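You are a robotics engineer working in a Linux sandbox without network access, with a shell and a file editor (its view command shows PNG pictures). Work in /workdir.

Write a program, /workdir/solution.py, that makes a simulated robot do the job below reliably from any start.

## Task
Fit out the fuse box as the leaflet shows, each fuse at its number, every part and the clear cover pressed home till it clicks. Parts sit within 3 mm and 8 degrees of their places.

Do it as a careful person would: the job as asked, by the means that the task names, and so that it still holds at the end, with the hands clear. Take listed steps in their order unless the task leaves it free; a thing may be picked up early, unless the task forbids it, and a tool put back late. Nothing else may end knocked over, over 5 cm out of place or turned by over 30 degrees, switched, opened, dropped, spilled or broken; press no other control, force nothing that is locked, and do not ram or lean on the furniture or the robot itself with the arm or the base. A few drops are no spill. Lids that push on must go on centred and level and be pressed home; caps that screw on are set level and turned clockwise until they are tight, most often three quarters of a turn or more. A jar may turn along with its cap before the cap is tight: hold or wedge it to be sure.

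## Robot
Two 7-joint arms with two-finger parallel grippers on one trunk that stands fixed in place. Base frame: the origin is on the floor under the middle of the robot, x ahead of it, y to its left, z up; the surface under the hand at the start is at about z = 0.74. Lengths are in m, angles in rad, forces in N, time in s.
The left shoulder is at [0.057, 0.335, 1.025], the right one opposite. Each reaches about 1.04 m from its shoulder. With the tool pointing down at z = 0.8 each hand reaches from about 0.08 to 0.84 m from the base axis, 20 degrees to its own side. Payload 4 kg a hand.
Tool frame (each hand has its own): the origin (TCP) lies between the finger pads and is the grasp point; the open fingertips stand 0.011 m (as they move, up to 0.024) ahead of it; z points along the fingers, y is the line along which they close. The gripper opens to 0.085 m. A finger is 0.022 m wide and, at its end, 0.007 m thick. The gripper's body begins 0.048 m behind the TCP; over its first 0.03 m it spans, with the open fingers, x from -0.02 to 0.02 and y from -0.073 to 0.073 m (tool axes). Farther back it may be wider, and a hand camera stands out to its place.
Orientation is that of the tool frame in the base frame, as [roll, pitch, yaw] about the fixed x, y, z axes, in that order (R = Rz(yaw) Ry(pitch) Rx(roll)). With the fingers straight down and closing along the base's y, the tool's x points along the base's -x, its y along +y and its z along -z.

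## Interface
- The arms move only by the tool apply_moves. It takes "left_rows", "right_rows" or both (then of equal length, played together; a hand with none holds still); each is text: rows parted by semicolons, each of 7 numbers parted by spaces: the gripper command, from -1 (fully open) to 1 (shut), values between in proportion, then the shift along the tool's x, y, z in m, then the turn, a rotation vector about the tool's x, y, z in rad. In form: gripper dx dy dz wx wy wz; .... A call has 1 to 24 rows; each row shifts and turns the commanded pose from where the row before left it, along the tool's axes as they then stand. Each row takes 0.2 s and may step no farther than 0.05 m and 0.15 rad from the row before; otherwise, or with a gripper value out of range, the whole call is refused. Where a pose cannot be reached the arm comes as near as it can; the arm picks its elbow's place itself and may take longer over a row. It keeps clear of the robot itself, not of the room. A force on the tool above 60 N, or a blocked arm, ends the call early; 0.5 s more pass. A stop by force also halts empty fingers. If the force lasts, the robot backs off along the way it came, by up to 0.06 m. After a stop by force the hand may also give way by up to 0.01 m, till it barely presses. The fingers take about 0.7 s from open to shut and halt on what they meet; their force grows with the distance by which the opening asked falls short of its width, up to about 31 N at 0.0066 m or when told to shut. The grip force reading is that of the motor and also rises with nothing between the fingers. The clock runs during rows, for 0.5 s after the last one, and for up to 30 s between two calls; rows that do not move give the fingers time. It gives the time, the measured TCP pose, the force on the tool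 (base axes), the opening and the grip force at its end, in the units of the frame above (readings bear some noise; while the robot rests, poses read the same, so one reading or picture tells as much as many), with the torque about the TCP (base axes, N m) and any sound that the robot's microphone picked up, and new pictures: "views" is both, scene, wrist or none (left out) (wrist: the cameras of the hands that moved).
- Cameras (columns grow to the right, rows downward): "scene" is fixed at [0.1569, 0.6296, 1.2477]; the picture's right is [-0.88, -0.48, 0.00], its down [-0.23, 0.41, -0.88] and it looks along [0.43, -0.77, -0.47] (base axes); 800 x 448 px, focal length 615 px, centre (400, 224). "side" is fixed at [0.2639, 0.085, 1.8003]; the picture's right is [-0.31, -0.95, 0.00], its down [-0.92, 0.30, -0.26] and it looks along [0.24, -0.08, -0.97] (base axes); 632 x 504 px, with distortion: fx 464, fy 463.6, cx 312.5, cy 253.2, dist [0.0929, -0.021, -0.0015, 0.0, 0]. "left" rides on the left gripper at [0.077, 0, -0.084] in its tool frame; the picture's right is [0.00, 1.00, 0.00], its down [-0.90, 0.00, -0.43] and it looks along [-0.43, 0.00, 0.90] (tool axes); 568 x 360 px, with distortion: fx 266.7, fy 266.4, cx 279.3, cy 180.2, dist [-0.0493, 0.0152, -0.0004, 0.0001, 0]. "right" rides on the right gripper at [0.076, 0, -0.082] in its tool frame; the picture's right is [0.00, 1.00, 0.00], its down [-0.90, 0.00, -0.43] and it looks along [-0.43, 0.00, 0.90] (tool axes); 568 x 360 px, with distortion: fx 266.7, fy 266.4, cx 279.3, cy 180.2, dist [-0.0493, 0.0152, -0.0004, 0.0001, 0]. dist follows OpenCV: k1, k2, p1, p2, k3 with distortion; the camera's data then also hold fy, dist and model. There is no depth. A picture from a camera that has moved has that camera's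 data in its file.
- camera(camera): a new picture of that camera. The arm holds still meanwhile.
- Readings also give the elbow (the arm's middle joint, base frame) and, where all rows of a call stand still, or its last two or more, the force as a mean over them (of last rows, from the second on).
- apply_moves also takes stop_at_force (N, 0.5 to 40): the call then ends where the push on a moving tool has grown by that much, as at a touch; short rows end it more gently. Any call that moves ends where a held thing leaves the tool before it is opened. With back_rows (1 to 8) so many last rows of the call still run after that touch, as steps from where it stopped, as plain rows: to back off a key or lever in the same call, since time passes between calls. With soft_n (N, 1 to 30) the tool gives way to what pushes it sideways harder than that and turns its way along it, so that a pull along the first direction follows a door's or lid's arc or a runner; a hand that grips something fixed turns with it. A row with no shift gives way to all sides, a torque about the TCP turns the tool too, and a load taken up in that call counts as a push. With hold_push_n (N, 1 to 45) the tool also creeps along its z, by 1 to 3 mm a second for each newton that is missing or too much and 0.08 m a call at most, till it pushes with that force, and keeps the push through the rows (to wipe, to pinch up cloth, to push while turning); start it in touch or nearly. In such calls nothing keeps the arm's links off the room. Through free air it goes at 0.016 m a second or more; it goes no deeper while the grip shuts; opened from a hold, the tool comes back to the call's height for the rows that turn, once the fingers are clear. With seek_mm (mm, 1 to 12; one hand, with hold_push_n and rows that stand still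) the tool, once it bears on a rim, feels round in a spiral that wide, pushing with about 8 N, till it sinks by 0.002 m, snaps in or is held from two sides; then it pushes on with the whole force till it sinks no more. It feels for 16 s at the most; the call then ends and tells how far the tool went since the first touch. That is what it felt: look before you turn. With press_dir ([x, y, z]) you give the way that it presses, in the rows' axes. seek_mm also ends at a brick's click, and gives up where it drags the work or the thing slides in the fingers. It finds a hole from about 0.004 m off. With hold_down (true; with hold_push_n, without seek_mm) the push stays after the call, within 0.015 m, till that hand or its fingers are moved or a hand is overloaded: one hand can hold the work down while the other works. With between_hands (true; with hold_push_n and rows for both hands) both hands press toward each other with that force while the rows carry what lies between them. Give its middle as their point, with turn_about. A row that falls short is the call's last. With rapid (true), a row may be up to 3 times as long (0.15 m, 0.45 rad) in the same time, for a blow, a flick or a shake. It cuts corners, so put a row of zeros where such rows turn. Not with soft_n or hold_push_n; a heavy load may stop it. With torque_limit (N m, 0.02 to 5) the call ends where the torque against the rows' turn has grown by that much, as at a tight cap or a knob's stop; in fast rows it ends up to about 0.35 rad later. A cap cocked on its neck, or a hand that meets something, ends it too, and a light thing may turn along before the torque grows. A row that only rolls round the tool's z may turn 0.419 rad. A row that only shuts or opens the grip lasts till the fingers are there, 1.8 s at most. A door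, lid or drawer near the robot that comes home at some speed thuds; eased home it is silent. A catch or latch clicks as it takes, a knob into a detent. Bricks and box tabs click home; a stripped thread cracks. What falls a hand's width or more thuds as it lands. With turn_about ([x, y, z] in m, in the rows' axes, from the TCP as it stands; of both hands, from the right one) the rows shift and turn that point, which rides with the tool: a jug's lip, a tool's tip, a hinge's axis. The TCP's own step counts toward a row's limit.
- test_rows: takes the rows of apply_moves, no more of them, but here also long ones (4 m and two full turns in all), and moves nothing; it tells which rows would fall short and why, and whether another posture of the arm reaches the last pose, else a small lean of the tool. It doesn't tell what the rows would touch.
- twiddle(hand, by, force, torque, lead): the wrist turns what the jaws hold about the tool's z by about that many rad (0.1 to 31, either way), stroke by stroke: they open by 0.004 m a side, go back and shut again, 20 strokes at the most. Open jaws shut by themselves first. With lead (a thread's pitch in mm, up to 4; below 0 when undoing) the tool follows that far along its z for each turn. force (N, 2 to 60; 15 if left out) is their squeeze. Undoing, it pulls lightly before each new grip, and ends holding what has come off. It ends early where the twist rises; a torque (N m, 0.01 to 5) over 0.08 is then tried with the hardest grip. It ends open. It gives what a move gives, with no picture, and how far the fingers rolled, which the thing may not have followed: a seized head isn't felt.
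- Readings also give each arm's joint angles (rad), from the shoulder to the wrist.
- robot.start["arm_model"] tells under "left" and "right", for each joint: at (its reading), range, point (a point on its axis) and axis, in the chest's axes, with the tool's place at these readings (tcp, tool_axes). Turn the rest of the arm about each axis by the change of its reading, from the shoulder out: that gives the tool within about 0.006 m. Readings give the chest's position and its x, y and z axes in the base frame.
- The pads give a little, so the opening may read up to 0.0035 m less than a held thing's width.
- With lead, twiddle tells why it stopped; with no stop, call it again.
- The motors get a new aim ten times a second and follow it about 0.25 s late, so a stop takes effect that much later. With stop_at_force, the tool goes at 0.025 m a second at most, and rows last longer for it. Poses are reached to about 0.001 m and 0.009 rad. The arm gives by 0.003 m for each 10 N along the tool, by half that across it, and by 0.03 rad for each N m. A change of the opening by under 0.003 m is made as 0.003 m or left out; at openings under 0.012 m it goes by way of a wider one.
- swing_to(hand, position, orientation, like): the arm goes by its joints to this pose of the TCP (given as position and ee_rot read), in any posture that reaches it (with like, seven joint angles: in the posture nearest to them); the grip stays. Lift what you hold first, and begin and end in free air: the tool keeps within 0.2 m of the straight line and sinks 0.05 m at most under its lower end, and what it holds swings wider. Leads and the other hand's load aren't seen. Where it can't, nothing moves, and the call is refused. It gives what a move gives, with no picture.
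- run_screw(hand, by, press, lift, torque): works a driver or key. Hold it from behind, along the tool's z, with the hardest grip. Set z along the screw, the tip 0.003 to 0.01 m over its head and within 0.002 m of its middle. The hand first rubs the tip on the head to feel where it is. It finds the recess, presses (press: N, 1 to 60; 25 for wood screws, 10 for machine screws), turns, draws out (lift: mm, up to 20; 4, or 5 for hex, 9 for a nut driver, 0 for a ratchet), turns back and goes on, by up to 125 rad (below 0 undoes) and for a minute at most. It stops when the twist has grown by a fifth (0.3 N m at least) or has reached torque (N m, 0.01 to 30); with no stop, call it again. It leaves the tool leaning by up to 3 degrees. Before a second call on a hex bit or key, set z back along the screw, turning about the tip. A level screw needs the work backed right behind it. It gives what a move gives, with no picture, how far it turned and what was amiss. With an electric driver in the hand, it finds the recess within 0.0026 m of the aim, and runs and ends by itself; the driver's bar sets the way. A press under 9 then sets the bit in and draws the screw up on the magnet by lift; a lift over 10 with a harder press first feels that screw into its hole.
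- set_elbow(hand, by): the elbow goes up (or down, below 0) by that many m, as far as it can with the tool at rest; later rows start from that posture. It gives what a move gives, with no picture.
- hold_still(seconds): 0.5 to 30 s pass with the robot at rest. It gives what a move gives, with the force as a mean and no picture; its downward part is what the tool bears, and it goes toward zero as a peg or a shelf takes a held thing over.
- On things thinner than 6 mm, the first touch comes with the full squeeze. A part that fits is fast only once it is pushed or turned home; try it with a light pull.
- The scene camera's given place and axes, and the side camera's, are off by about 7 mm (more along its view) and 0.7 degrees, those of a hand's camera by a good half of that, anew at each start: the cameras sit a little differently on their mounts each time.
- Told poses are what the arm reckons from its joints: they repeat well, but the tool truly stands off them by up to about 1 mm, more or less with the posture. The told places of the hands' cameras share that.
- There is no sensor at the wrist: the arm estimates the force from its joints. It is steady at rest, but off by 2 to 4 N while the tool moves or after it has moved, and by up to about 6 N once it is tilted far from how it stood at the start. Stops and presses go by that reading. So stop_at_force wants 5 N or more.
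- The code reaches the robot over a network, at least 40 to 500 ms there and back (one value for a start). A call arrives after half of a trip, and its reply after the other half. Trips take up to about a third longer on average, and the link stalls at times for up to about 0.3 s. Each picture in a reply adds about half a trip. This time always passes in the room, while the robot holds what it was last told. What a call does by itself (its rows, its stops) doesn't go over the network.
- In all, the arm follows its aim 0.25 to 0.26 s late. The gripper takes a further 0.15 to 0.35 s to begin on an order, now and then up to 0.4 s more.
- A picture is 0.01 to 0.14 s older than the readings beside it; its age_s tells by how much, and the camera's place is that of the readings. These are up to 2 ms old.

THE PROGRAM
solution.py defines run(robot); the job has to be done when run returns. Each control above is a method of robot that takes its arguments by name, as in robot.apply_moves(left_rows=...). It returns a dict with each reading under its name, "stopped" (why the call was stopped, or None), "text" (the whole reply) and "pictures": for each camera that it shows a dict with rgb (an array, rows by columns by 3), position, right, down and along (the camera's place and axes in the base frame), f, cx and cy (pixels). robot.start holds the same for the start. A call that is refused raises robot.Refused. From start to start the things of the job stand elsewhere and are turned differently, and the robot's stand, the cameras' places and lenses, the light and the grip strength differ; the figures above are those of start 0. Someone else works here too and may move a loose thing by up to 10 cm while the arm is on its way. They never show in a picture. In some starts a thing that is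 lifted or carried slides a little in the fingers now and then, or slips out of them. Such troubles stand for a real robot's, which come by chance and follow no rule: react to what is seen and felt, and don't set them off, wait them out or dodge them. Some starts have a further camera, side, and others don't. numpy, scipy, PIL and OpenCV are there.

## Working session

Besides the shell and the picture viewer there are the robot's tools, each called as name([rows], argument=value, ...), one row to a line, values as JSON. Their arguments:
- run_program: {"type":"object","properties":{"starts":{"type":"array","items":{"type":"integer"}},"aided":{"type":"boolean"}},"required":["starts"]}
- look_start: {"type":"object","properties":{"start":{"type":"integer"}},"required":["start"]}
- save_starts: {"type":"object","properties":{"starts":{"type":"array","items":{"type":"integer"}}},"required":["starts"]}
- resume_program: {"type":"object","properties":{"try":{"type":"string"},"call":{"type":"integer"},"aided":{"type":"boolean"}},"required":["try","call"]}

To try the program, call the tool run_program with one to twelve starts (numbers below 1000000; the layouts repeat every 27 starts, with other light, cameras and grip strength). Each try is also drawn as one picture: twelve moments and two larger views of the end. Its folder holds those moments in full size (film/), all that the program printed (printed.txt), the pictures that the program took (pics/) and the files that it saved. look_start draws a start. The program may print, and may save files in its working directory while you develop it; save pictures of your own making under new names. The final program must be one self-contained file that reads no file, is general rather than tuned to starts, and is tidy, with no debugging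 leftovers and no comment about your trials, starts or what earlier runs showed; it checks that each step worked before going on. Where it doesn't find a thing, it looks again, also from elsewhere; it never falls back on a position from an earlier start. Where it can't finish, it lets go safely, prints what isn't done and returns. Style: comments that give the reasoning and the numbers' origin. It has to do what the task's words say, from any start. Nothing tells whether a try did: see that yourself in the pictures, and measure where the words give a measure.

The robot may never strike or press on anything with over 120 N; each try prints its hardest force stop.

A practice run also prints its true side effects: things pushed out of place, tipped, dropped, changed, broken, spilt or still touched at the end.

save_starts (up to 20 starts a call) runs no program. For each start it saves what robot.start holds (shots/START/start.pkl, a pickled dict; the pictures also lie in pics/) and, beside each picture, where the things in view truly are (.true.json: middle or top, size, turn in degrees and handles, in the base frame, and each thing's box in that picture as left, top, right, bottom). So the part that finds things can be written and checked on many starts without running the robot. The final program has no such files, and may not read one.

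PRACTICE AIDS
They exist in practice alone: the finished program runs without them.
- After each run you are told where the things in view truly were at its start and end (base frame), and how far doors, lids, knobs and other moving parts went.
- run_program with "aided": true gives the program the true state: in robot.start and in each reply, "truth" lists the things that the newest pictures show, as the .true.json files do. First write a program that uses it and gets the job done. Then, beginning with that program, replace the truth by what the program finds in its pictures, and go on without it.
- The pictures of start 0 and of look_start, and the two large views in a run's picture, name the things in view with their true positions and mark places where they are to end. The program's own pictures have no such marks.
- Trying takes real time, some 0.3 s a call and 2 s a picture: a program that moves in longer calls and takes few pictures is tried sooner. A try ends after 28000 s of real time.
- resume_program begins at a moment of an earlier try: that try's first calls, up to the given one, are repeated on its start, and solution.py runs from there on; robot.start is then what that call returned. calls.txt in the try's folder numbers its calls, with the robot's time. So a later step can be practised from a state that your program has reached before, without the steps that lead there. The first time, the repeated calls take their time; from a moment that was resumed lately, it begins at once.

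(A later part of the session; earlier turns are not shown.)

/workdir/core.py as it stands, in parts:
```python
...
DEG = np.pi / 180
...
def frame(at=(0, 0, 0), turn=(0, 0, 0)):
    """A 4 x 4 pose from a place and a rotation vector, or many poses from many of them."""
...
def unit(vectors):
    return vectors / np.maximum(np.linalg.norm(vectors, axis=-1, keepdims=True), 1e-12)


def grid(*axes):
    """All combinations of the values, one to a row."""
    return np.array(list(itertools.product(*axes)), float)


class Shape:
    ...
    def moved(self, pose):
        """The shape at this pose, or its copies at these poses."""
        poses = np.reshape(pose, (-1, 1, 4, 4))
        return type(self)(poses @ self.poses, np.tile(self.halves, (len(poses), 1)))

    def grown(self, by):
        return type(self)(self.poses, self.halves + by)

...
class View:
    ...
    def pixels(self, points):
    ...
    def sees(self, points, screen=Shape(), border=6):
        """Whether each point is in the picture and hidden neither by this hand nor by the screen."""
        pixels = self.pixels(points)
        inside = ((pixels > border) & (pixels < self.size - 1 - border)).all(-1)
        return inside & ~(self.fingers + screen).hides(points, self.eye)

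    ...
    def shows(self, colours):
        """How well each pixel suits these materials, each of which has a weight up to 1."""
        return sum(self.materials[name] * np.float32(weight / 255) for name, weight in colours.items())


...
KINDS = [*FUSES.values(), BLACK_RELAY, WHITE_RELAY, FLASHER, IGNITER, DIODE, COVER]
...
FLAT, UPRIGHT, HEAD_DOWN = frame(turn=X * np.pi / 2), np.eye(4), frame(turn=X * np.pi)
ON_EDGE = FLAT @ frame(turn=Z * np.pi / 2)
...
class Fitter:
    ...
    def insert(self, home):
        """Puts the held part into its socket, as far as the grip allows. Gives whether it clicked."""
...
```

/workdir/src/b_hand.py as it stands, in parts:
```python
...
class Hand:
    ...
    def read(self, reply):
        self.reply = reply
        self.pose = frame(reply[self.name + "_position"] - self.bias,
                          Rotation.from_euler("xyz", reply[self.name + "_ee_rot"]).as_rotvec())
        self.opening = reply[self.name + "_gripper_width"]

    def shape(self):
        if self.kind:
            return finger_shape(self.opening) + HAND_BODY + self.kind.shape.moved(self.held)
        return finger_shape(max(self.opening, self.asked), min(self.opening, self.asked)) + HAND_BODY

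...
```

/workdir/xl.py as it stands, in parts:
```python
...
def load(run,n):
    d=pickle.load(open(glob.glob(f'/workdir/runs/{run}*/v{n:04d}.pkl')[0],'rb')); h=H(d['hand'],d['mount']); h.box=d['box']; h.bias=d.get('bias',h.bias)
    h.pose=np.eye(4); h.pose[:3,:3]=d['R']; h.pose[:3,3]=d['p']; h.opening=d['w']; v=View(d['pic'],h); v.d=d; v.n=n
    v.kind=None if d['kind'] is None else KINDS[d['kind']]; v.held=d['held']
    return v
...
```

View /workdir/tmp/a.png

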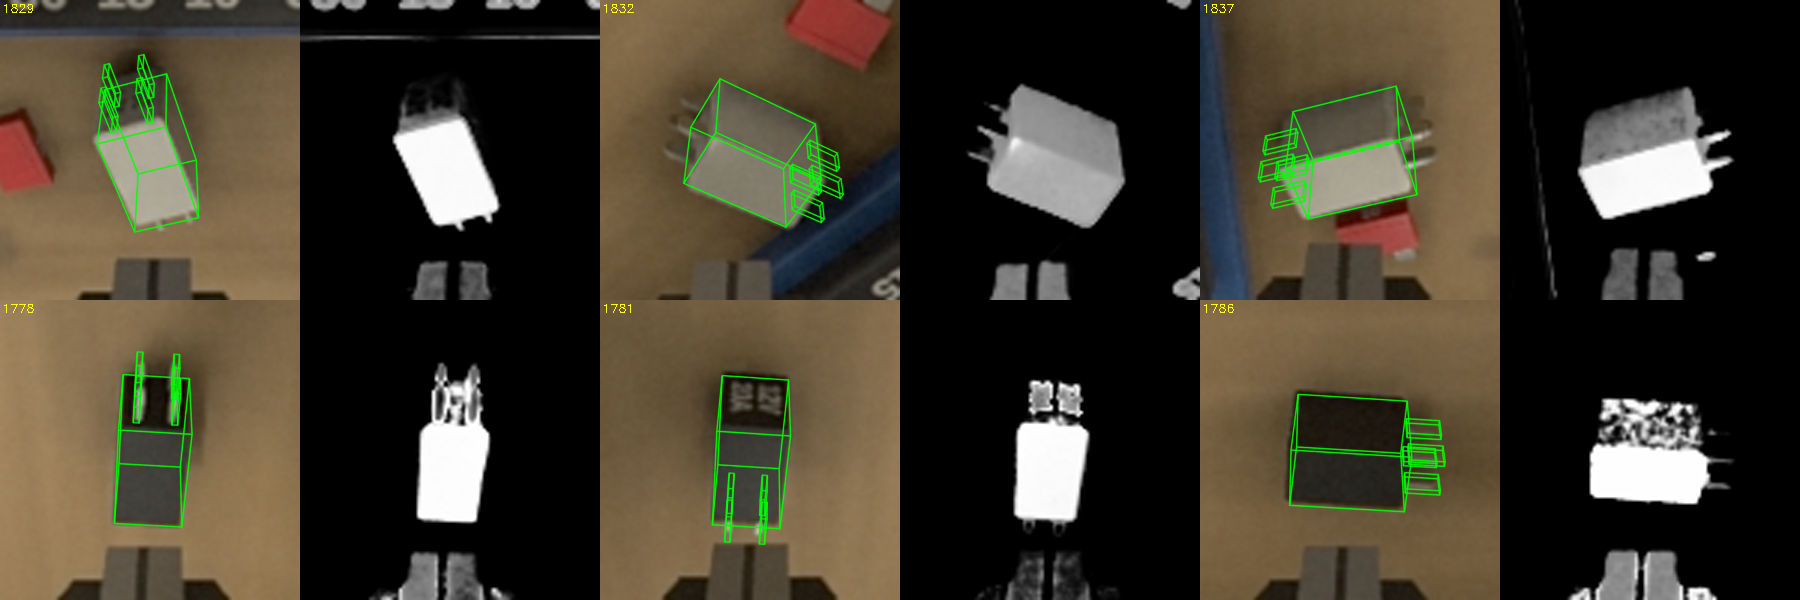

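```bash
cd /workdir; cat > tmp/k9.py <<'E'
import sys; sys.path.insert(0,'/workdir')
from xl import *
import re,collections
def tones(v):
    r,g,b=np.moveaxis(np.log(cv2.GaussianBlur(np.float32(v.rgb),(0,0),.6)+3),-1,0); t=np.stack([r-g,b-g,(r+g+b)/3],-1); f=t.reshape(-1,3)
    w=np.float32([.24,-.38,4.45]); m=(np.abs(f-w)<(.14,.18,.6)).all(1); return t-np.median(f[m],0)
R=collections.defaultdict(list)
for s in range(1,9):
    run=f'027_start{s}'; L=open(f'/workdir/runs/{run}/log.txt').read().split('\n'); ns=[]; cnt={}
    for l in L:
        if ' inspect look' in l or 'approach look' in l: ns.append(int(l.split()[0]))
        m=re.match(r'   (inspected|track True) (black relay|white relay|diode) \[([^\]]*)\] (flat|edge) head (-?\d+)',l)
        if m:
            at=np.array(m.group(3).split(),float)/1e3; k=next(k for k in KINDS if k.name==m.group(2)); key=(k.name,m.group(1)); cnt[key]=cnt.get(key,0)+1
            if cnt[key]>2: continue
            pose=frame(at,Z*int(m.group(5))*DEG)@(FLAT if m.group(4)=='flat' else ON_EDGE)
            for n in ns[-3:] if m.group(1)=='inspected' else ns[-1:]:
                v=load(run,n); T=tones(v)
                for ax in range(3):
                    for sg in (-1,1):
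                        nrm=pose[:3,ax]*sg; c=pose[:3,3]+nrm*k.size[ax]/2
                        if nrm@unit(v.eye-c)<.35 or (ax==2 and sg<0): continue
                        o=[a for a in range(3) if a!=ax]; pts=np.array([c+pose[:3,o[0]]*a*k.size[o[0]]+pose[:3,o[1]]*b*k.size[o[1]] for a,b in grid(*[np.linspace(-.3,.3,5)]*2)])
                        px=v.pixels(pts).round().astype(int); t=np.median(T[px[:,1],px[:,0]],0); sh=v.shows(k.colours)[px[:,1],px[:,0]].mean()
                        R[k.name,'top' if nrm[2]>.5 else 'side'].append(np.r_[t,sh])
                ring=at+np.array([[np.cos(a),np.sin(a),0] for a in np.arange(0,6.28,.4)])*.024; ring[:,2]=.74; ring=ring[v.sees(ring,k.shape.grown(.002).moved(pose))]
                px=v.pixels(ring).round().astype(int); t=T[px[:,1],px[:,0]]
                if len(t): R['wood','dark'].append(np.r_[t[t[:,2].argmin()],0])
for k,r in R.items():
    r=np.array(r); r=r[r[:,2].argsort()]; print(k,len(r),' '.join(str(np.median(c,0).round(2).tolist()) for c in np.array_split(r,5)))
E
python tmp/k9.py; cat tmp/f4.py | head -40
```

```text
('black relay', 'top') 40 [-0.20999999344348907, 0.3499999940395355, -1.2699999809265137, 1.0] [-0.23000000417232513, 0.36000001430511475, -1.100000023841858, 1.0] [-0.23000000417232513, 0.38999998569488525, -0.9800000190734863, 1.0] [-0.25, 0.38999998569488525, -0.7300000190734863, 0.9900000095367432] [-0.23000000417232513, 0.38999998569488525, -0.550000011920929, 0.9700000286102295]
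('wood', 'dark') 108 [-0.009999999776482582, 0.0, -1.090000033378601, 0.0] [0.019999999552965164, -0.07000000029802322, -0.5400000214576721, 0.0] [0.0, -0.019999999552965164, -0.3700000047683716, 0.0] [0.0, -0.009999999776482582, -0.25999999046325684, 0.0] [0.0, -0.009999999776482582, -0.12999999523162842, 0.0]
('black relay', 'side') 29 [-0.019999999552965164, 0.07999999821186066, -1.9299999475479126, 0.44999998807907104] [-0.05000000074505806, 0.12999999523162842, -1.4800000190734863, 0.4000000059604645] [-0.10000000149011612, 0.17000000178813934, -1.2200000286102295, 0.4000000059604645] [-0.12999999523162842, 0.23999999463558197, -0.9800000190734863, 0.5699999928474426] [-0.14000000059604645, 0.25, -0.7799999713897705, 0.4300000071525574]
('white relay', 'top') 52 [-0.2199999988079071, 0.3400000035762787, 0.5099999904632568, 0.9599999785423279] [-0.2199999988079071, 0.3400000035762787, 0.6399999856948853, 0.9800000190734863] [-0.2199999988079071, 0.3400000035762787, 0.6899999976158142, 0.9900000095367432] [-0.2199999988079071, 0.3400000035762787, 0.7200000286102295, 0.9900000095367432] [-0.2199999988079071, 0.3400000035762787, 0.7799999713897705, 0.9900000095367432]
('white relay', 'side') 36 [-0.14000000059604645, 0.23000000417232513, -0.38999998569488525, 0.3100000023841858] [-0.14000000059604645, 0.23999999463558197, -0.28999999165534973, 0.44999998807907104] [-0.14000000059604645, 0.23999999463558197, -0.25, 0.49000000953674316] [-0.18000000715255737, 0.28999999165534973, -0.05999999865889549, 0.5899999737739563] [-0.18000000715255737, 0.30000001192092896, 0.07000000029802322, 0.6200000047683716]
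('diode', 'top') 16 [0.27000001072883606, -0.1599999964237213, -0.6299999952316284, 1.0] [0.25999999046325684, -0.10999999940395355, -0.3700000047683716, 1.0] [0.1899999976158142, 0.009999999776482582, -0.27000001072883606, 0.9900000095367432] [0.1899999976158142, 0.029999999329447746, -0.25, 0.9900000095367432] [0.17000000178813934, 0.07999999821186066, -0.10999999940395355, 0.9900000095367432]
('diode', 'side') 9 [0.3499999940395355, -0.46000000834465027, -1.3799999952316284, 0.75] [0.3100000023841858, -0.30000001192092896, -1.309999942779541, 0.9700000286102295] [0.3100000023841858, -0.3199999928474426, -1.2400000095367432, 0.949999988079071] [0.28999999165534973, -0.2800000011920929, -1.100000023841858, 0.9900000095367432] [0.2800000011920929, -0.23999999463558197, -0.949999988079071, 0.9900000095367432]
import sys; sys.path.insert(0,'/workdir')
from xl import *
ims=[]
for s in map(int,sys.argv[1:]):
    B=Bench(); E=[]; t0=time.time()
    for i,t in enumerate(truth(s)):
        vs=views(s,f'p{i:02d}_*'); k=kind_of(t); c=np.array(t['centre'])
        if not vs or (s==7 and vs[0].hand.name=='left'): continue
        # a third, oblique view
        o=[v for v in views(s,'p*') if v.hand.name==vs[0].hand.name and v.sees(c+grid([-.02,.02],[-.02,.02],[0])).all() and v.faces(c) and np.linalg.norm(v.eye-c)<.23]
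        o.sort(key=lambda v:max(unit(v.eye-c)@unit(w.eye-c) for w in vs)); vs+=o[:1]
        seeds=[b for v in vs[:1] for b in B.blobs(v) if b[0] is k and np.linalg.norm(b[1]-c)<.02]
        if not seeds: print(s,'  no seed',t['name']); seeds=[(k,c)]
        p=Part(k,seeds[0][1],vs,B,True); e=(ctr(p)-c)*1e3; tilt=np.arccos(np.clip(p.pose[2,2],-1,1))/DEG; E.append(e)
        if np.abs(e).max()>2.7 or p.quality<.68 or abs(tilt-t["tilt"])>10:
            print(s,'  ',t['name'],RN[id(p.rest)],t['tilt'],round(tilt),e.round(1),round(p.quality,2),len(p.views))
            for v in vs[1:]:
                im=cv2.resize(crop(v,c,int(k.radius*267/.17*1.3),4,[p.shape()]),(128,128),interpolation=cv2.INTER_AREA); cv2.putText(im,f'{s} {k.name[:6]}',(2,12),0,.4,(255,255,0)); ims.append(im)
    print(s,'median err',np.median(E,0).round(1),'mad',np.median(np.abs(E-np.median(E,0)),0).round(1),f'{time.time()-t0:.0f}s')
save(f'tmp/a{sys.argv[1]}.png',tile(ims,12))
```

```bash
cd /workdir && ls && wc -l src/*.py && cat build.sh && cat src/a_base.py src/b_hand.py
```

```text
__pycache__
ba.py
build.sh
core.py
dev.py
ed.py
explib.py
lg.py
mont.py
old
pics
runs
shots
sm.py
solution.py
src
start0
t1.py
t2.py
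t3.py
t4.py
t_cal.py
tmp
tools.py
vis.py
xl.py
  146 src/a_base.py
  181 src/b_hand.py
  218 src/c_see.py
   94 src/d_box.py
  218 src/e_parts.py
  108 src/f_bench.py
   87 src/g_grips.py
  396 src/h_work.py
 1448 total
#!/bin/bash
cd /workdir; cat src/*.py > core.py
import functools
import itertools

import cv2
import numpy as np
from scipy.ndimage import map_coordinates
from scipy.spatial.transform import Rotation

MM = 0.001
DEG = np.pi / 180
X, Y, Z = np.eye(3)


# ---------------------------------------------------------------- geometry

def frame(at=(0, 0, 0), turn=(0, 0, 0)):
    """A 4 x 4 pose from a place and a rotation vector, or many poses from many of them."""
    at, turn = np.broadcast_arrays(np.array(at, float), np.array(turn, float))
    pose = np.tile(np.eye(4), (*at.shape[:-1], 1, 1))
    pose[..., :3, :3] = Rotation.from_rotvec(turn.reshape(-1, 3).copy()).as_matrix().reshape(*at.shape, 3)
    pose[..., :3, 3] = at
    return pose


def inverse(pose):
    return np.linalg.inv(pose)


def place(pose, points):
    return np.asarray(points) @ pose[:3, :3].T + pose[:3, 3]


def turn_of(pose):
    return Rotation.from_matrix(pose[:3, :3]).as_rotvec()


def shifted(pose, by):
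    return frame(by) @ pose


def nudged(pose, step):
    """The pose after a small step in its own axes: three shifts in mm, three turns in mrad."""
    return pose @ frame(step[..., :3] * MM, step[..., 3:] * MM)


def apart(a, b):
    """Distance and angle between two poses."""
    return np.linalg.norm(a[:3, 3] - b[:3, 3]), np.linalg.norm(turn_of(inverse(a) @ b))


def between(a, b, share):
    pose = a @ frame(turn=turn_of(inverse(a) @ b) * share)
    pose[:3, 3] = a[:3, 3] + (b[:3, 3] - a[:3, 3]) * share
    return pose


def unit(vectors):
    return vectors / np.maximum(np.linalg.norm(vectors, axis=-1, keepdims=True), 1e-12)


def grid(*axes):
    """All combinations of the values, one to a row."""
    return np.array(list(itertools.product(*axes)), float)


class Shape:
    """A set of cuboids: the poses of their middles and their half sizes."""

    def __init__(self, poses=(), halves=()):
        self.poses, self.halves = np.reshape(poses, (-1, 4, 4)), np.reshape(halves, (-1, 3))

    @classmethod
    def spans(cls, *cuboids):
        """From the ranges of x, y and z of each cuboid, in mm."""
        low, high = np.moveaxis(np.sort(cuboids) * MM, -1, 0)
        return cls(frame((low + high) / 2), (high - low) / 2)

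    def __add__(self, other):
        return Shape(np.r_[self.poses, other.poses], np.r_[self.halves, other.halves])

    def moved(self, pose):
        """The shape at this pose, or its copies at these poses."""
        poses = np.reshape(pose, (-1, 1, 4, 4))
        return type(self)(poses @ self.poses, np.tile(self.halves, (len(poses), 1)))

    def grown(self, by):
        return type(self)(self.poses, self.halves + by)

    def corners(self):
        local = grid(*[(-1, 1)] * 3) * self.halves[:, None]
        return (local @ self.poses[:, :3, :3].transpose(0, 2, 1) + self.poses[:, None, :3, 3]).reshape(-1, 3)

    def near(self, point, reach):
        """Those cuboids that come within about that reach of the point."""
        local = ((point - self.poses[:, None, :3, 3]) @ self.poses[:, :3, :3])[:, 0]
        keep = (np.abs(local) < self.halves + reach).all(1)
        return Shape(self.poses[keep], self.halves[keep])

    def depths(self, eye, rays):
        """How far along each ray from the eye each cuboid begins (infinite where the ray misses it)."""
        turns = self.poses[:, :3, :3].transpose(0, 2, 1)
        start = np.float32(turns @ (eye - self.poses[:, :3, 3])[..., None])
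        ways = (np.float32(turns).reshape(-1, 3) @ np.float32(rays).T).reshape(len(turns), 3, len(rays))
        enter, leave = self.crossings(start, ways + np.float32(1e-12), np.float32(self.halves[..., None]))
        return np.where((enter < leave) & (leave > 0), enter, np.inf)

    @staticmethod
    def crossings(start, ways, halves):
        middle, half = -start / ways, np.abs(halves / ways)
        return (middle - half).max(1), (middle + half).min(1)

    def hides(self, points, eye):
        """Whether the shape stands between the eye and each point."""
        return (self.depths(eye, points - eye) < 1).any(0)

    def gaps(self, poses, other, far=0.03):
        """For each pose of this shape its gap to the other, up to far; below 0 where they overlap.
        It is the widest gap along the 15 axes that can part two cuboids."""
        own = self.moved(poses)
        reach, other_reach = ((np.abs(s.poses[:, :3, :3]) @ s.halves[..., None])[..., 0] for s in (own, other))
        offsets = other.poses[:, :3, 3] - own.poses[:, None, :3, 3]
        i, j = np.nonzero((np.abs(offsets) < reach[:, None] + other_reach + far).all(-1))
        back = own.poses[i, :3, :3].transpose(0, 2, 1)
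        turn, t = back @ other.poses[j, :3, :3], back @ offsets[i, j][..., None]
        a, b, size = own.halves[i][:, :, None], other.halves[j][:, None], np.abs(turn)
        p, q = [1, 2, 0], [2, 0, 1]
        faces = np.abs(t) - a - (size * b).sum(2, keepdims=True)
        other_faces = np.abs((t * turn).sum(1, keepdims=True)) - b - (size * a).sum(1, keepdims=True)
        edges = (np.abs(t[:, q] * turn[:, p] - t[:, p] * turn[:, q]) - a[:, p] * size[:, q] - a[:, q] * size[:, p]
                 - b[..., p] * size[..., q] - b[..., q] * size[..., p])
        edges = np.where(size < 0.999, edges / np.sqrt(np.maximum(1 - turn ** 2, 1e-6)), -np.inf)
        gaps = np.full(len(own.poses) // len(self.poses), far)
        np.minimum.at(gaps, i // len(self.poses), np.maximum(np.maximum(faces, other_faces), edges).max((1, 2)))
        return gaps


class Can(Shape):
    """Cylinders round the z axes of the cuboids. Only rays tell them from cuboids."""

    @staticmethod
    def crossings(start, ways, halves):
        enter, leave = Shape.crossings(start[:, 2:], ways[:, 2:], halves[:, 2:])
        speed = (ways[:, :2] ** 2).sum(1)
        middle = -(start[:, :2] * ways[:, :2]).sum(1) / speed
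        half = np.sqrt(np.maximum(middle ** 2 - ((start[:, :2] ** 2).sum(1) - halves[:, 0] ** 2) / speed, 0))
        return np.maximum(enter, middle - half), np.minimum(leave, middle + half)


# ---------------------------------------------------------------- the robot

FULL_OPENING = 0.085
ROW_SHIFT, ROW_TURN = 0.048, 0.148      # just inside the limits of one row
WRIST_TO_TCP, ARM_REACH = 0.3095, (0.30, 0.722)      # from the arm model; the reach is shoulder to wrist
CAMERA = frame((0.0765, 0, -0.083), -Y * 25.5 * DEG)     # in the tool frame; its z is the line of sight
PAD_HALF_WIDTH = 0.011
NO_PART = 2 * MM        # no part is this thin, wherever it is held


def pointing_down(at, yaw=0.0, lean=0.0):
    """A tool pose. Yaw 0 has the camera on the robot's side; a lean above 0 tips the hand toward
    its camera, so that the camera sinks."""
    return frame(at, Z * yaw) @ frame(turn=Y * (np.pi - lean))


def looking_at(target, distance, yaw, lean):
    """The tool pose whose camera has the target in the middle of its picture."""
    tool = pointing_down((0, 0, 0), yaw, lean)
    return shifted(tool, target - place(tool @ CAMERA, Z * distance))


def tip_reach(opening):
    """How far the fingertips stand ahead of the TCP. Each finger rides on a 57.5 mm link, which
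    gives the 11 mm (open) and 24 mm (shut) of the data sheet."""
    return np.sqrt(0.0575 ** 2 - (opening / 2 - 0.0056) ** 2) - 0.033


def finger_shape(opening, narrowest=None):
    """The room that the fingers take between two openings, measured in pictures from the other hand."""
    narrowest = opening if narrowest is None else narrowest
    inner, outer, tip = narrowest / 2 / MM, opening / 2 / MM, tip_reach(narrowest) / MM
    links = [(11, 0, 7.5, -38, 0), (8, 7, 13, -38, -5), (14, 0, 14, -55, -28), (18, 0, 34, -65, -40)]
    return Shape.spans(*[((-x, x), (side * (inner + y0), side * (outer + y1)), (tip + z0, tip + z1))
                         for x, y0, y1, z0, z1 in links for side in (-1, 1)],
                       *[((-20, 20), (side * inner, side * 75), (-95, tip - 62)) for side in (-1, 1)])


HAND_BODY = Shape.spans(((-20, 20), (-42, 42), (-100, -48)),        # palm
                        ((-38, 38), (-38, 38), (-310, -98)),        # wrist
                        ((-57, -30), (-18, 18), (-120, -79)),       # plug
                        ((38, 82), (-46, 46), (-163, -138)),        # the arm's own sensor head
                        ((61, 99), (-20, 20), (-117, -83)))         # camera


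def sweep(a, b, long_way=False):
    """Poses a row apart from a to b: the TCP goes straight while the tool tips over and rolls."""
    axis = np.cross(a[:3, 2], b[:3, 2])
    tip = unit(axis) * np.arctan2(np.linalg.norm(axis), a[:3, 2] @ b[:3, 2])
    roll = turn_of(inverse(frame(turn=tip) @ a) @ b)[2]
    roll -= long_way * np.copysign(2 * np.pi, roll)
    count = int(max(np.hypot(roll, np.linalg.norm(tip)) / ROW_TURN, apart(a, b)[0] / ROW_SHIFT) * 1.01) + 1
    shares = np.arange(1, count + 1)[:, None] / count
    poses = frame(turn=tip * shares) @ a @ frame(turn=Z * roll * shares)
    poses[:, :3, 3] = a[:3, 3] + (b[:3, 3] - a[:3, 3]) * shares
    return list(poses)


class Setback(Exception):
    """A step did not work out, so the work on this part starts over. The part is likely near the place, if one is given."""

    def __init__(self, message, place=None):
        super().__init__(message)
        self.place = place


class Hand:
    """One arm with its gripper and camera."""

    def __init__(self, robot, name):
        self.robot, self.name = robot, name
        self.side = 1 if name == "left" else -1
        self.shoulder = np.array([0.057, 0.335 * self.side, 1.025])
        self.rest = pointing_down((0.42, 0.5 * self.side, 1.0), -135 * DEG)      # clear of the other arm's work
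        self.bias = np.zeros(3)         # by how much this arm's reckoning differs from the right one's
        self.mount = np.zeros(6)        # the camera's true pose against its told one
        self.asked = FULL_OPENING
        self.kind, self.held = None, None       # what it holds, and the pose of that in the tool frame
        self.read(robot.start)

    def read(self, reply):
        self.reply = reply
        self.pose = frame(reply[self.name + "_position"] - self.bias,
                          Rotation.from_euler("xyz", reply[self.name + "_ee_rot"]).as_rotvec())
        self.opening = reply[self.name + "_gripper_width"]

    def shape(self):
        if self.kind:
            return finger_shape(self.opening) + HAND_BODY + self.kind.shape.moved(self.held)
        return finger_shape(max(self.opening, self.asked), min(self.opening, self.asked)) + HAND_BODY

    def in_reach(self, poses, margin=0.0):
        span = np.linalg.norm(poses[..., :3, 3] - poses[..., :3, 2] * WRIST_TO_TCP - self.shoulder, axis=-1)
        return (ARM_REACH[0] + margin < span) & (span < ARM_REACH[1] - margin)

    def rows(self, poses):
        """The rows that lead from the measured pose through these poses."""
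        grip = np.clip(1 - 2 * self.asked / FULL_OPENING, -1, 1)
        steps = inverse(np.array([self.pose, *poses[:-1]])) @ poses
        return [" ".join(f"{value:.6f}" for value in (grip, *step[:3, 3], *turn_of(step))) for step in steps]

    def move(self, *goals, opening=None, step=ROW_SHIFT, **options):
        """Goes through the goals in straight lines. Gives False where a touch that was asked for ended it."""
        self.asked = self.asked if opening is None else min(opening, FULL_OPENING)
        poses = [self.pose]
        for goal in goals or [self.pose]:
            last = poses[-1]
            count = int(max(np.divide(apart(last, goal), (step, ROW_TURN)))) + 1
            poses += [between(last, goal, (k + 1) / count) for k in range(count)]
        rows = self.rows(poses[1:])
        for first in range(0, len(rows), 24):
            self.read(self.robot.apply_moves(**{self.name + "_rows": "; ".join(rows[first:first + 24])}, **options))
            if self.kind and (self.opening < NO_PART or "left the tool" in str(self.reply["stopped"])):
                self.kind = self.held = None
                raise Setback("it slipped out of the fingers", self.pose[:3, 3])
            if self.reply["stopped"]:
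                if not options:
                    raise Setback(f"the {self.name} arm stopped: {self.reply['stopped']}")
                return False
        return True

    def rise(self, by, **options):
        return self.move(shifted(self.pose, Z * by), **options)

    def push(self, force, *goals):
        """Presses straight down with this force, on the spot or along the goals. Gives whether it clicked."""
        self.move(*(goals or [self.pose] * 6), step=MM, hold_push_n=force, press_dir=(-self.pose[2, :3]).tolist())
        return "heard: snap" in self.reply["text"]

    def can_follow(self, path):
        """Asks the robot whether its joints allow the path."""
        picks = np.unique(np.linspace(0, len(path) - 1, 24).round().astype(int))
        rows = "; ".join(self.rows([path[k] for k in picks]))
        return "every row is in reach" in self.robot.test_rows(**{self.name + "_rows": rows})["text"]

    def paths(self, goal, obstacles):
        """Ways to the goal that clear the obstacles, for either way of rolling the lowest one."""
        shape = self.shape()
        # The arm lags and cuts corners, so it gets 20 mm of room wherever its ends have as much.
        room = shape.gaps([self.pose, goal], obstacles, 0.021).min() - MM
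        for long_way in (False, True):
            for height in (0, 0.83, 0.87, 0.93, 1.0):
                up, over = (shifted(pose, Z * max(0, height - pose[2, 3])) for pose in (self.pose, goal))
                rise = sweep(self.pose, up) if height > self.pose[2, 3] else []
                sink = sweep(over, goal) if height > goal[2, 3] else []
                path = rise + sweep(up, over, long_way) + sink
                if shape.gaps(path, obstacles, 0.021).min() >= room:
                    yield path
                    break

    def reach(self, goal, obstacles, then=()):
        """Takes the first clear path that the joints allow, with the poses that are to follow it.
        Gives whether the hand arrived."""
        if not self.in_reach(np.array([goal, *then])).all():
            return False
        path = next((path for path in self.paths(goal, obstacles) if self.can_follow([*path, *then])), None)
        if path is not None:
            self.move(*path)
        return path is not None and self.at(goal)

    def at(self, goal):
        distance, angle = apart(self.pose, goal)
        return distance < 0.012 and angle < 0.06

    def park(self, obstacles):
        """Goes to its resting place and there untwists the arm, where that has wound itself up."""
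        if not self.at(self.rest) and not self.reach(self.rest, obstacles):
            self.move(shifted(self.pose, (-0.05, 0, max(0, 0.97 - self.pose[2, 3]))))
        easy = [0.4 * -self.side, 0.35, 0, 1.7, 0, 1.1, 0]      # elbow up, each joint far from its stops
        joints = np.subtract(self.reply[self.name + "_joint angles"], easy)
        if not self.at(self.rest) or np.abs(joints).max() > 1.2:
            try:
                self.read(self.robot.swing_to(hand=self.name, position=self.rest[:3, 3].tolist(), like=easy,
                                              orientation=Rotation.from_matrix(self.rest[:3, :3]).as_euler("xyz").tolist()))
            except self.robot.Refused:
                pass

    def look(self):
        return View(self.robot.camera(camera=self.name)["pictures"][self.name], self)
```

```bash
cd /workdir && cat src/c_see.py src/d_box.py
```

```text
# ---------------------------------------------------------------- pictures

# Each material as a line from shade to glint in log(R/G), log(B/G) and log brightness, all taken
# against the table's wood in the same picture, which cancels the camera's colour cast.
MATERIALS = {
    "wood": [(0.03, -0.03, -0.9), (0, 0, -0.3), (-0.06, 0.09, -0.3), (0, 0, 0), (0.02, -0.07, 0.25), (-0.03, 0, 0.65)],
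    "black": [(-0.23, 0.38, -1.6), (-0.23, 0.38, -0.5)],
    "grey": [(-0.2, 0.3, -0.3), (-0.23, 0.35, 0.25)],
    "white": [(-0.22, 0.33, 0.45), (-0.22, 0.35, 1.1)],
    "green": [(-1.3, -0.55, -0.9), (-0.9, -0.25, -0.2), (-0.5, 0.1, 0.4)],
    "blue": [(-1.1, 1.05, -0.7), (-0.8, 1.0, -0.1), (-0.38, 0.65, 0.6)],
    "purple": [(0.3, 0.9, -0.7), (0.38, 1.2, 0.1), (0, 0.66, 0.55)],
    "red": [(1.3, 0.25, -0.7), (0.9, 0.36, -0.15), (0.15, 0.36, 0.45)],
    "brown": [(0.27, -0.14, -0.7), (0.22, -0.04, -0.3), (0.14, 0.14, 0)],
    "orange": [(0.32, -0.75, -0.3), (0.24, -0.4, 0.15), (0.15, -0.1, 0.4), (0, 0.2, 0.67)],
    "yellow": [(-0.1, -1.8, -0.5), (-0.11, -1.1, 0.15), (-0.13, -0.35, 0.6), (-0.16, -0.1, 0.8)]}
NEUTRAL = dict(black=1, grey=1, white=1)
METAL = NEUTRAL | dict(wood=0.25)       # bright pins often mirror the wood


class View:
    """A picture from a hand's camera, with the lens and the pose that belong to it."""

    def __init__(self, picture, hand):
        self.rgb = np.uint8(picture["rgb"])
        self.size = np.array(self.rgb.shape[1::-1])
        self.focal = np.array([picture["f"], picture.get("fy", picture["f"])])
        self.centre = np.array([picture["cx"], picture["cy"]])
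        self.dist = np.array(picture.get("dist", np.zeros(5)), float)
        axes = np.transpose([picture["right"], picture["down"], picture["along"]])
        self.told = frame(picture["position"] - hand.bias, Rotation.from_matrix(axes).as_rotvec())
        self.hand, self.tool = hand, hand.pose
        self.fingers = finger_shape(hand.opening).grown(0.7 * MM).moved(hand.pose)
        self.slack = np.zeros(6)    # how far the arm truly stood off its told pose

    @property
    def pose(self):
        return nudged(nudged(self.told, self.hand.mount), self.slack)

    @property
    def eye(self):
        return self.pose[:3, 3]

    def pixels(self, points):
        local = place(inverse(self.pose), points)
        # Points behind the camera or far out of view are kept out of the picture.
        flat = np.clip(local[..., :2] / np.maximum(local[..., 2:], 1e-6), -2, 2)
        x, y = flat[..., 0], flat[..., 1]
        k1, k2, p1, p2, k3 = self.dist
        r2 = x * x + y * y
        swell = 1 + r2 * (k1 + r2 * (k2 + r2 * k3))
        bent = np.stack([x * swell + 2 * p1 * x * y + p2 * (r2 + 2 * x * x),
                         y * swell + 2 * p2 * x * y + p1 * (r2 + 2 * y * y)], -1)
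        return bent * self.focal + self.centre

    def rays(self, pixels):
        flat = (np.reshape(pixels, (-1, 1, 2)) - self.centre) / self.focal
        flat = cv2.undistortPoints(flat, np.eye(3), self.dist).reshape(-1, 2)
        return np.c_[flat, np.ones(len(flat))] @ self.pose[:3, :3].T

    def on_level(self, pixels, z):
        """Where the rays of these pixels meet the level plane at height z."""
        rays = self.rays(pixels)
        return self.eye + rays * ((z - self.eye[2]) / np.minimum(rays[:, 2:], -1e-3))

    def sees(self, points, screen=Shape(), border=6):
        """Whether each point is in the picture and hidden neither by this hand nor by the screen."""
        pixels = self.pixels(points)
        inside = ((pixels > border) & (pixels < self.size - 1 - border)).all(-1)
        return inside & ~(self.fingers + screen).hides(points, self.eye)

    def faces(self, point):
        """Whether the point is in the picture, near and seen from above: within 0.5 m and 55 degrees."""
        ray, pixel = self.eye - point, self.pixels(point)
        return ((pixel > 8) & (pixel < self.size - 8)).all() and np.linalg.norm(ray) < min(0.5, ray[2] / 0.57)

    def rating(self, point):
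        """Less is better: the point's distance, and more for each of its neighbours that is out of sight."""
        return np.linalg.norm(self.eye - point) + (~self.sees(point + grid(*[(-0.015, 0.015)] * 2, [0]))).sum() * 0.1

    def colours(self, pixels):
        rows, columns = pixels[..., 1], pixels[..., 0]
        return np.stack([map_coordinates(self.rgb[..., k], [rows, columns], float, order=1, mode="nearest")
                         for k in range(3)], -1)

    def plan(self, image, pose, xs, ys):
        """An image as it falls on the x-y plane of a pose: a row for each x, a column for each y."""
        points = np.stack(np.meshgrid(xs, ys, 0, indexing="ij"), -1)[:, :, 0]
        return cv2.remap(image, np.float32(self.pixels(place(pose, points))), None, cv2.INTER_LINEAR,
                         borderMode=cv2.BORDER_REPLICATE)

    def materials(self):
        """For each material, how likely each pixel shows it, from 0 to 255."""
        red, green, blue = np.moveaxis(np.log(cv2.GaussianBlur(np.float32(self.rgb), (0, 0), 0.6) + 3), -1, 0)
        tones = np.stack([red - green, blue - green, (red + green + blue) / 3], -1).reshape(-1, 3)
        wood = np.float32([0.24, -0.38, 4.45])      # as an uncast camera shows it
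        like_wood = (np.abs(tones - wood) < (0.14, 0.18, 0.6)).all(1)
        wood = np.median(tones[like_wood], 0) if like_wood.mean() > 0.03 else wood
        weights = np.float32([1, 0.75, 0.3])        # shading changes brightness most and red least
        tones, gaps = (tones - wood) * weights, []
        for knots in MATERIALS.values():
            knots, gap = np.float32(knots) * weights, np.inf
            for a, b in zip(knots, knots[1:]):
                off = tones - a
                share = np.clip(off @ (b - a) / ((b - a) @ (b - a)), 0, 1)
                off -= share[:, None] * (b - a)
                gap = np.minimum(gap, np.einsum("ij,ij->i", off, off))
            gaps.append(np.sqrt(gap))
        likes = np.exp((np.min(gaps, 0) - gaps) / 0.03)
        return dict(zip(MATERIALS, np.uint8(255 * likes / likes.sum(0)).reshape(-1, *red.shape)))

    def shows(self, colours):
        """How well each pixel suits these materials, each of which has a weight up to 1."""
        return sum(self.materials[name] * np.float32(weight / 255) for name, weight in colours.items())


class Edges:
    """Points on a model's edges, each with the edge's direction, the way out of the model, and
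    whether it is brighter (1) or darker (-1) inside than outside (0: not known)."""

    def __init__(self, table):
        self.table = np.reshape(table, (-1, 10))
        self.points, self.along, self.out = self.table[:, :3], self.table[:, 3:6], self.table[:, 6:9]
        self.sign = self.table[:, 9]

    @staticmethod
    def line(a, b, out, sign=0, pitch=1.5 * MM):
        # The last 0.8 mm at each end are left out, since the blur rounds the corners.
        length = np.linalg.norm(b - a)
        count = int(np.clip((length - 1.6 * MM) / pitch + 1, 1, 24))
        along = (b - a) / length
        steps = ((np.arange(count) + 0.5) / count - 0.5) * max(length - 1.6 * MM, 0)
        return [np.r_[(a + b) / 2 + along * step, along, out, sign] for step in steps]

    @classmethod
    def rim(cls, x, y, z, half_x, half_y, sign):
        """A level rectangle, in mm."""
        middle, rows = np.array([x, y, z]) * MM, []
        for out, reach, along in ((X, half_x, Y * half_y), (Y, half_y, X * half_x)):
            for side in (-1, 1):
                at = middle + side * out * reach * MM
                rows += cls.line(at - along * MM, at + along * MM, side * out, sign, 3 * MM)
        return rows

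    def only(self, keep):
        return Edges(self.table[keep])

    def in_picture(self, view, pose):
        """Pixel and outward normal of each point."""
        pixels, ahead, outside = view.pixels(place(pose, [self.points, self.points + self.along * MM,
                                                          self.points + self.out * MM]))
        normals = unit(ahead - pixels)[:, ::-1] * (-1, 1)
        return pixels, normals * np.where(((outside - pixels) * normals).sum(1) < 0, -1, 1)[:, None]


def steps_across(view, pixels, normals, sign, offsets):
    """How sharply the colour changes across each edge point, at these offsets (pixels) from it."""
    spots = pixels[:, None] + normals[:, None] * offsets[:, None]
    across = normals[:, None] * 0.75
    along = across[..., ::-1] * (-1, 1)
    change = sum(view.colours(spots - across + k * along) - view.colours(spots + across + k * along)
                 for k in (-1, 0, 1)) / 3
    grey = change.mean(-1)
    # Hue counts double where the sign isn't known: shadows change the brightness alone.
    either = np.sqrt(grey ** 2 + 4 * change.var(-1))
    return np.where(sign[:, None] == 0, either, grey * sign[:, None])


def snap(view, pose, edges, reach):
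    """Moves each edge point to the sharpest step within reach (pixels). Gives the points, the
    pixels found, their normals and a weight that is 0 where no step shows."""
    pixels, normals = edges.in_picture(view, pose)
    offsets = np.arange(-reach, reach + 0.01, 0.25)
    steps = steps_across(view, pixels, normals, edges.sign, offsets)
    steps = cv2.GaussianBlur(steps, (9, 1), 2, borderType=cv2.BORDER_REPLICATE) if len(steps) else steps
    peaks = (steps[:, 1:-1] >= steps[:, :-2]) & (steps[:, 1:-1] > steps[:, 2:])
    liked = peaks * steps[:, 1:-1] * np.exp(-0.5 * (offsets[1:-1] / reach) ** 2)
    best, rows = liked.argmax(1) + 1, np.arange(len(steps))
    before, top, after = (steps[rows, best + k] for k in (-1, 0, 1))
    fine = np.clip(0.5 * (before - after) / np.minimum(before - 2 * top + after, -1e-6), -1, 1)
    weight = np.clip((top - 2) / 8, 0, 1) * (liked.max(1) > 0)      # grain is about 2 grey levels
    return edges.points, pixels + normals * (offsets[best] + 0.25 * fine)[:, None], normals, weight


def adjust(sightings, unknowns, spreads, reaches):
    """Fits the unknowns (arrays, changed in place) to the edges in the pictures.

    sightings() lists (view, function that gives the model's pose, edges). Each unknown is drawn
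    toward 0 by its spread. Gives, for each sighting, the share of its edge points that fit."""
    spreads = np.concatenate(spreads).astype(float)
    slots = [(array, k) for array in unknowns for k in range(len(array))]
    for reach in reaches:
        found = [(view, pose, snap(view, pose(), edges, reach)) for view, pose, edges in sightings()]
        weight = np.concatenate([marks[3] for _, _, marks in found])

        def misses():
            return np.concatenate([((view.pixels(place(pose(), points)) - pixels) * normals).sum(1)
                                   for view, pose, (points, pixels, normals, _) in found])

        miss, slope = misses(), []
        for array, k in slots:
            array[k] += 0.01
            slope.append((misses() - miss) / 0.01)
            array[k] -= 0.01
        slope, now, step = np.transpose(slope), np.concatenate(unknowns), np.zeros(len(slots))
        for width in reach / np.array([2, 3, 4, 5]):
            # Neighbouring points err together, so each counts as good to one pixel only.
            trust = weight / (1 + ((miss + slope @ step) / width) ** 2)
            step = -np.linalg.solve(slope.T @ (slope * trust[:, None]) + np.diag(spreads ** -2),
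                                    slope.T @ (trust * miss) + now / spreads ** 2)
        for (array, k), change in zip(slots, step):
            array[k] += change
    good = (np.abs(misses()) < 0.7) & (weight > 0.2)
    ends = np.cumsum([len(marks[3]) for _, _, marks in found])
    return [part.mean() if len(part) else 0.0 for part in np.split(good, ends[:-1])]


# ---------------------------------------------------------------- the fuse box

# Sizes in mm, measured in close pictures. The box's frame has its origin in the middle of the top
# of the fuse block, x toward the relays and y toward the 30 A end.
TABLE, BOX_HEIGHT = 0.74, 31 * MM
SLACK = [0.4, 0.4, 0.4, 1, 1, 1]
FUSE_SLOTS = [(0, 56 - 16 * k, 0) for k in range(8)]
RELAY_SOCKETS = [(68, 56 - 36 * k, 6) for k in range(4)]
FLASHER_SLOT, IGNITER_SOCKET, DIODE_SLOT = (68, -94, 2), (36, -146, 5), (0, -98, 0)
PLATE = Shape.spans(((-39, 111), (-192, 108), (-31, -21)))
# Each socket: the middle of its top, and the half sizes of its outside and of its hole.
SOCKETS = ([((0, 0, 0), (12.35, 64.35), None)] + [(at, None, (8.5, 1.7)) for at in FUSE_SLOTS]
           + [(at, (14.65, 10.9), (12.0, 8.35)) for at in RELAY_SOCKETS]
           + [(FLASHER_SLOT, (15.35, 15.35), (9.9, 1.65)), (IGNITER_SOCKET, (21.3, 12.3), (15.9, 7.3)),
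              (DIODE_SLOT, (12.35, 8.3), (8.5, 1.7))])
BOX_EDGES = Edges([row for at, *halves in SOCKETS for half, sign in zip(halves, (1, -1)) if half
                   for row in Edges.rim(*at, *half, sign)])


def spot_box(view, near=None):
    """How well the box's pattern of grey sockets on black shows in the picture, and at what pose."""
    pitch = 1.5
    xs, ys = np.arange(-16, 90, pitch), np.arange(-165, 75, pitch)
    pattern = np.zeros((len(xs), len(ys)), np.float32)
    for (x, y, _), *halves in SOCKETS:
        for half, shade in zip(halves, (1, 0)):
            if half:
                pattern[np.ix_(np.abs(xs - x) < half[0], np.abs(ys - y) < half[1])] = shade
    if near is None:
        near, margin, yaws = frame(view.on_level(view.centre, TABLE + BOX_HEIGHT)[0]), 180, np.arange(-12, 13, 3)
    else:
        margin, yaws = 36, (-1.5, 0, 1.5)
    rows, columns = (np.arange(span[0] - margin, span[-1] + margin, pitch) * MM for span in (xs, ys))
    finds = []
    # Several heights are tried, since the camera may sit 15 mm off along its line of sight.
    for yaw, rise in grid(yaws, np.arange(-16, 25, 8)):
        plane = near @ frame(Z * rise * MM, Z * yaw * DEG)
        grey = np.log(view.plan(np.float32(view.rgb.min(-1)), plane, rows, columns) + 8)
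        _, match, _, (column, row) = cv2.minMaxLoc(cv2.matchTemplate(grey, pattern, cv2.TM_CCOEFF_NORMED))
        finds.append((match, plane @ frame(np.array([row * pitch - margin, column * pitch - margin, -3]) * MM)))
    return max(finds, key=lambda find: find[0])


def box_edges(view, pose, screen=Shape()):
    return BOX_EDGES.only(view.sees(place(pose, BOX_EDGES.points), screen))


def calibrate(hand, views, rough):
    """Finds the box's pose and the camera's true place on the hand from views all round the box.
    Gives the box's pose, or None where too few views fitted."""
    step, good = np.zeros(6), []
    for view in views:
        # Each view is first made to fit by itself; what all have in common then goes to the mount.
        error = inverse(view.pose) @ rough @ inverse(spot_box(view, rough)[1]) @ view.pose
        view.slack[:] = np.r_[error[:3, 3], turn_of(error)] / MM
        share, = adjust(lambda: [(view, lambda: rough, box_edges(view, rough))], [view.slack], [[30] * 6],
                        (5, 4, 3, 2, 1.5))
        if share > 0.6:
            good.append(view)
    if len(good) < 4:
        return None
    adjust(lambda: [(view, lambda: nudged(rough, step), box_edges(view, rough)) for view in good],
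           [hand.mount, step, *[view.slack for view in good]],
           [[5, 5, 8, 10, 10, 10], [30, 30, 1, 1, 1, 50], *[SLACK] * len(good)], (1.5, 1.5, 1.5))
    return nudged(rough, step)


def bar(a, b, half):
    """A square bar from a to b, in mm."""
    a, b = np.array([a, b]) * MM
    along = unit(b - a)
    pose = frame((a + b) / 2)
    pose[:3, :3] = np.transpose([along, unit(np.cross(Z, along)), np.cross(along, unit(np.cross(Z, along)))])
    return Shape(pose, [np.linalg.norm(b - a) / 2 + 2 * MM, half * MM, half * MM])


# What is bolted down round the box: four wooden racks (x, half width, y from and to, top), their
# feet and bolts, and the cable.
RACK_SPANS = [(-19, 16, 168, 328, -17), (81, 16, 168, 328, -17), (-19, 18, -452, -272, -16), (81, 22, -452, -272, -13.5)]
RACKS = Shape.spans(*[((x - half, x + half), (a - foot, b + foot), (-31, -27.5 if foot else top))
                      for x, half, a, b, top in RACK_SPANS for foot in (0, 20)])
BOLTS = Shape.spans(*[((x - 6, x + 6), (y - 6, y + 6), (-31, -23))
                      for x, _, a, b, _ in RACK_SPANS for y in (a - 10, b + 10)],
                    *[((x - 6, x + 6), (y - 6, y + 6), (-21, -16.5)) for x in (-28, 100) for y in (-181, 97)])
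CABLE_PATH = [(67, -164, -14), (67, -198, -14), (80, -208, -17), (100, -216, -23), (140, -216, -23)]
CABLE = sum((bar(a, b, 7) for a, b in zip(CABLE_PATH, CABLE_PATH[1:])),
            Shape.spans(((127, 153), (-229, -203), (-31, -24))))
HOUSING = Shape.spans(((-32, 104), (-164, 80), (-21, -8)),
                      *[((x - half[0], x + half[0]), (y - half[1], y + half[1]), (-8, z))
                        for (x, y, z), half, _ in SOCKETS if half])
TABLE_TOP = Shape.spans(((-400, 600), (-900, 900), (-90, -31)))
HARDWARE = PLATE + HOUSING + BOLTS + CABLE
```

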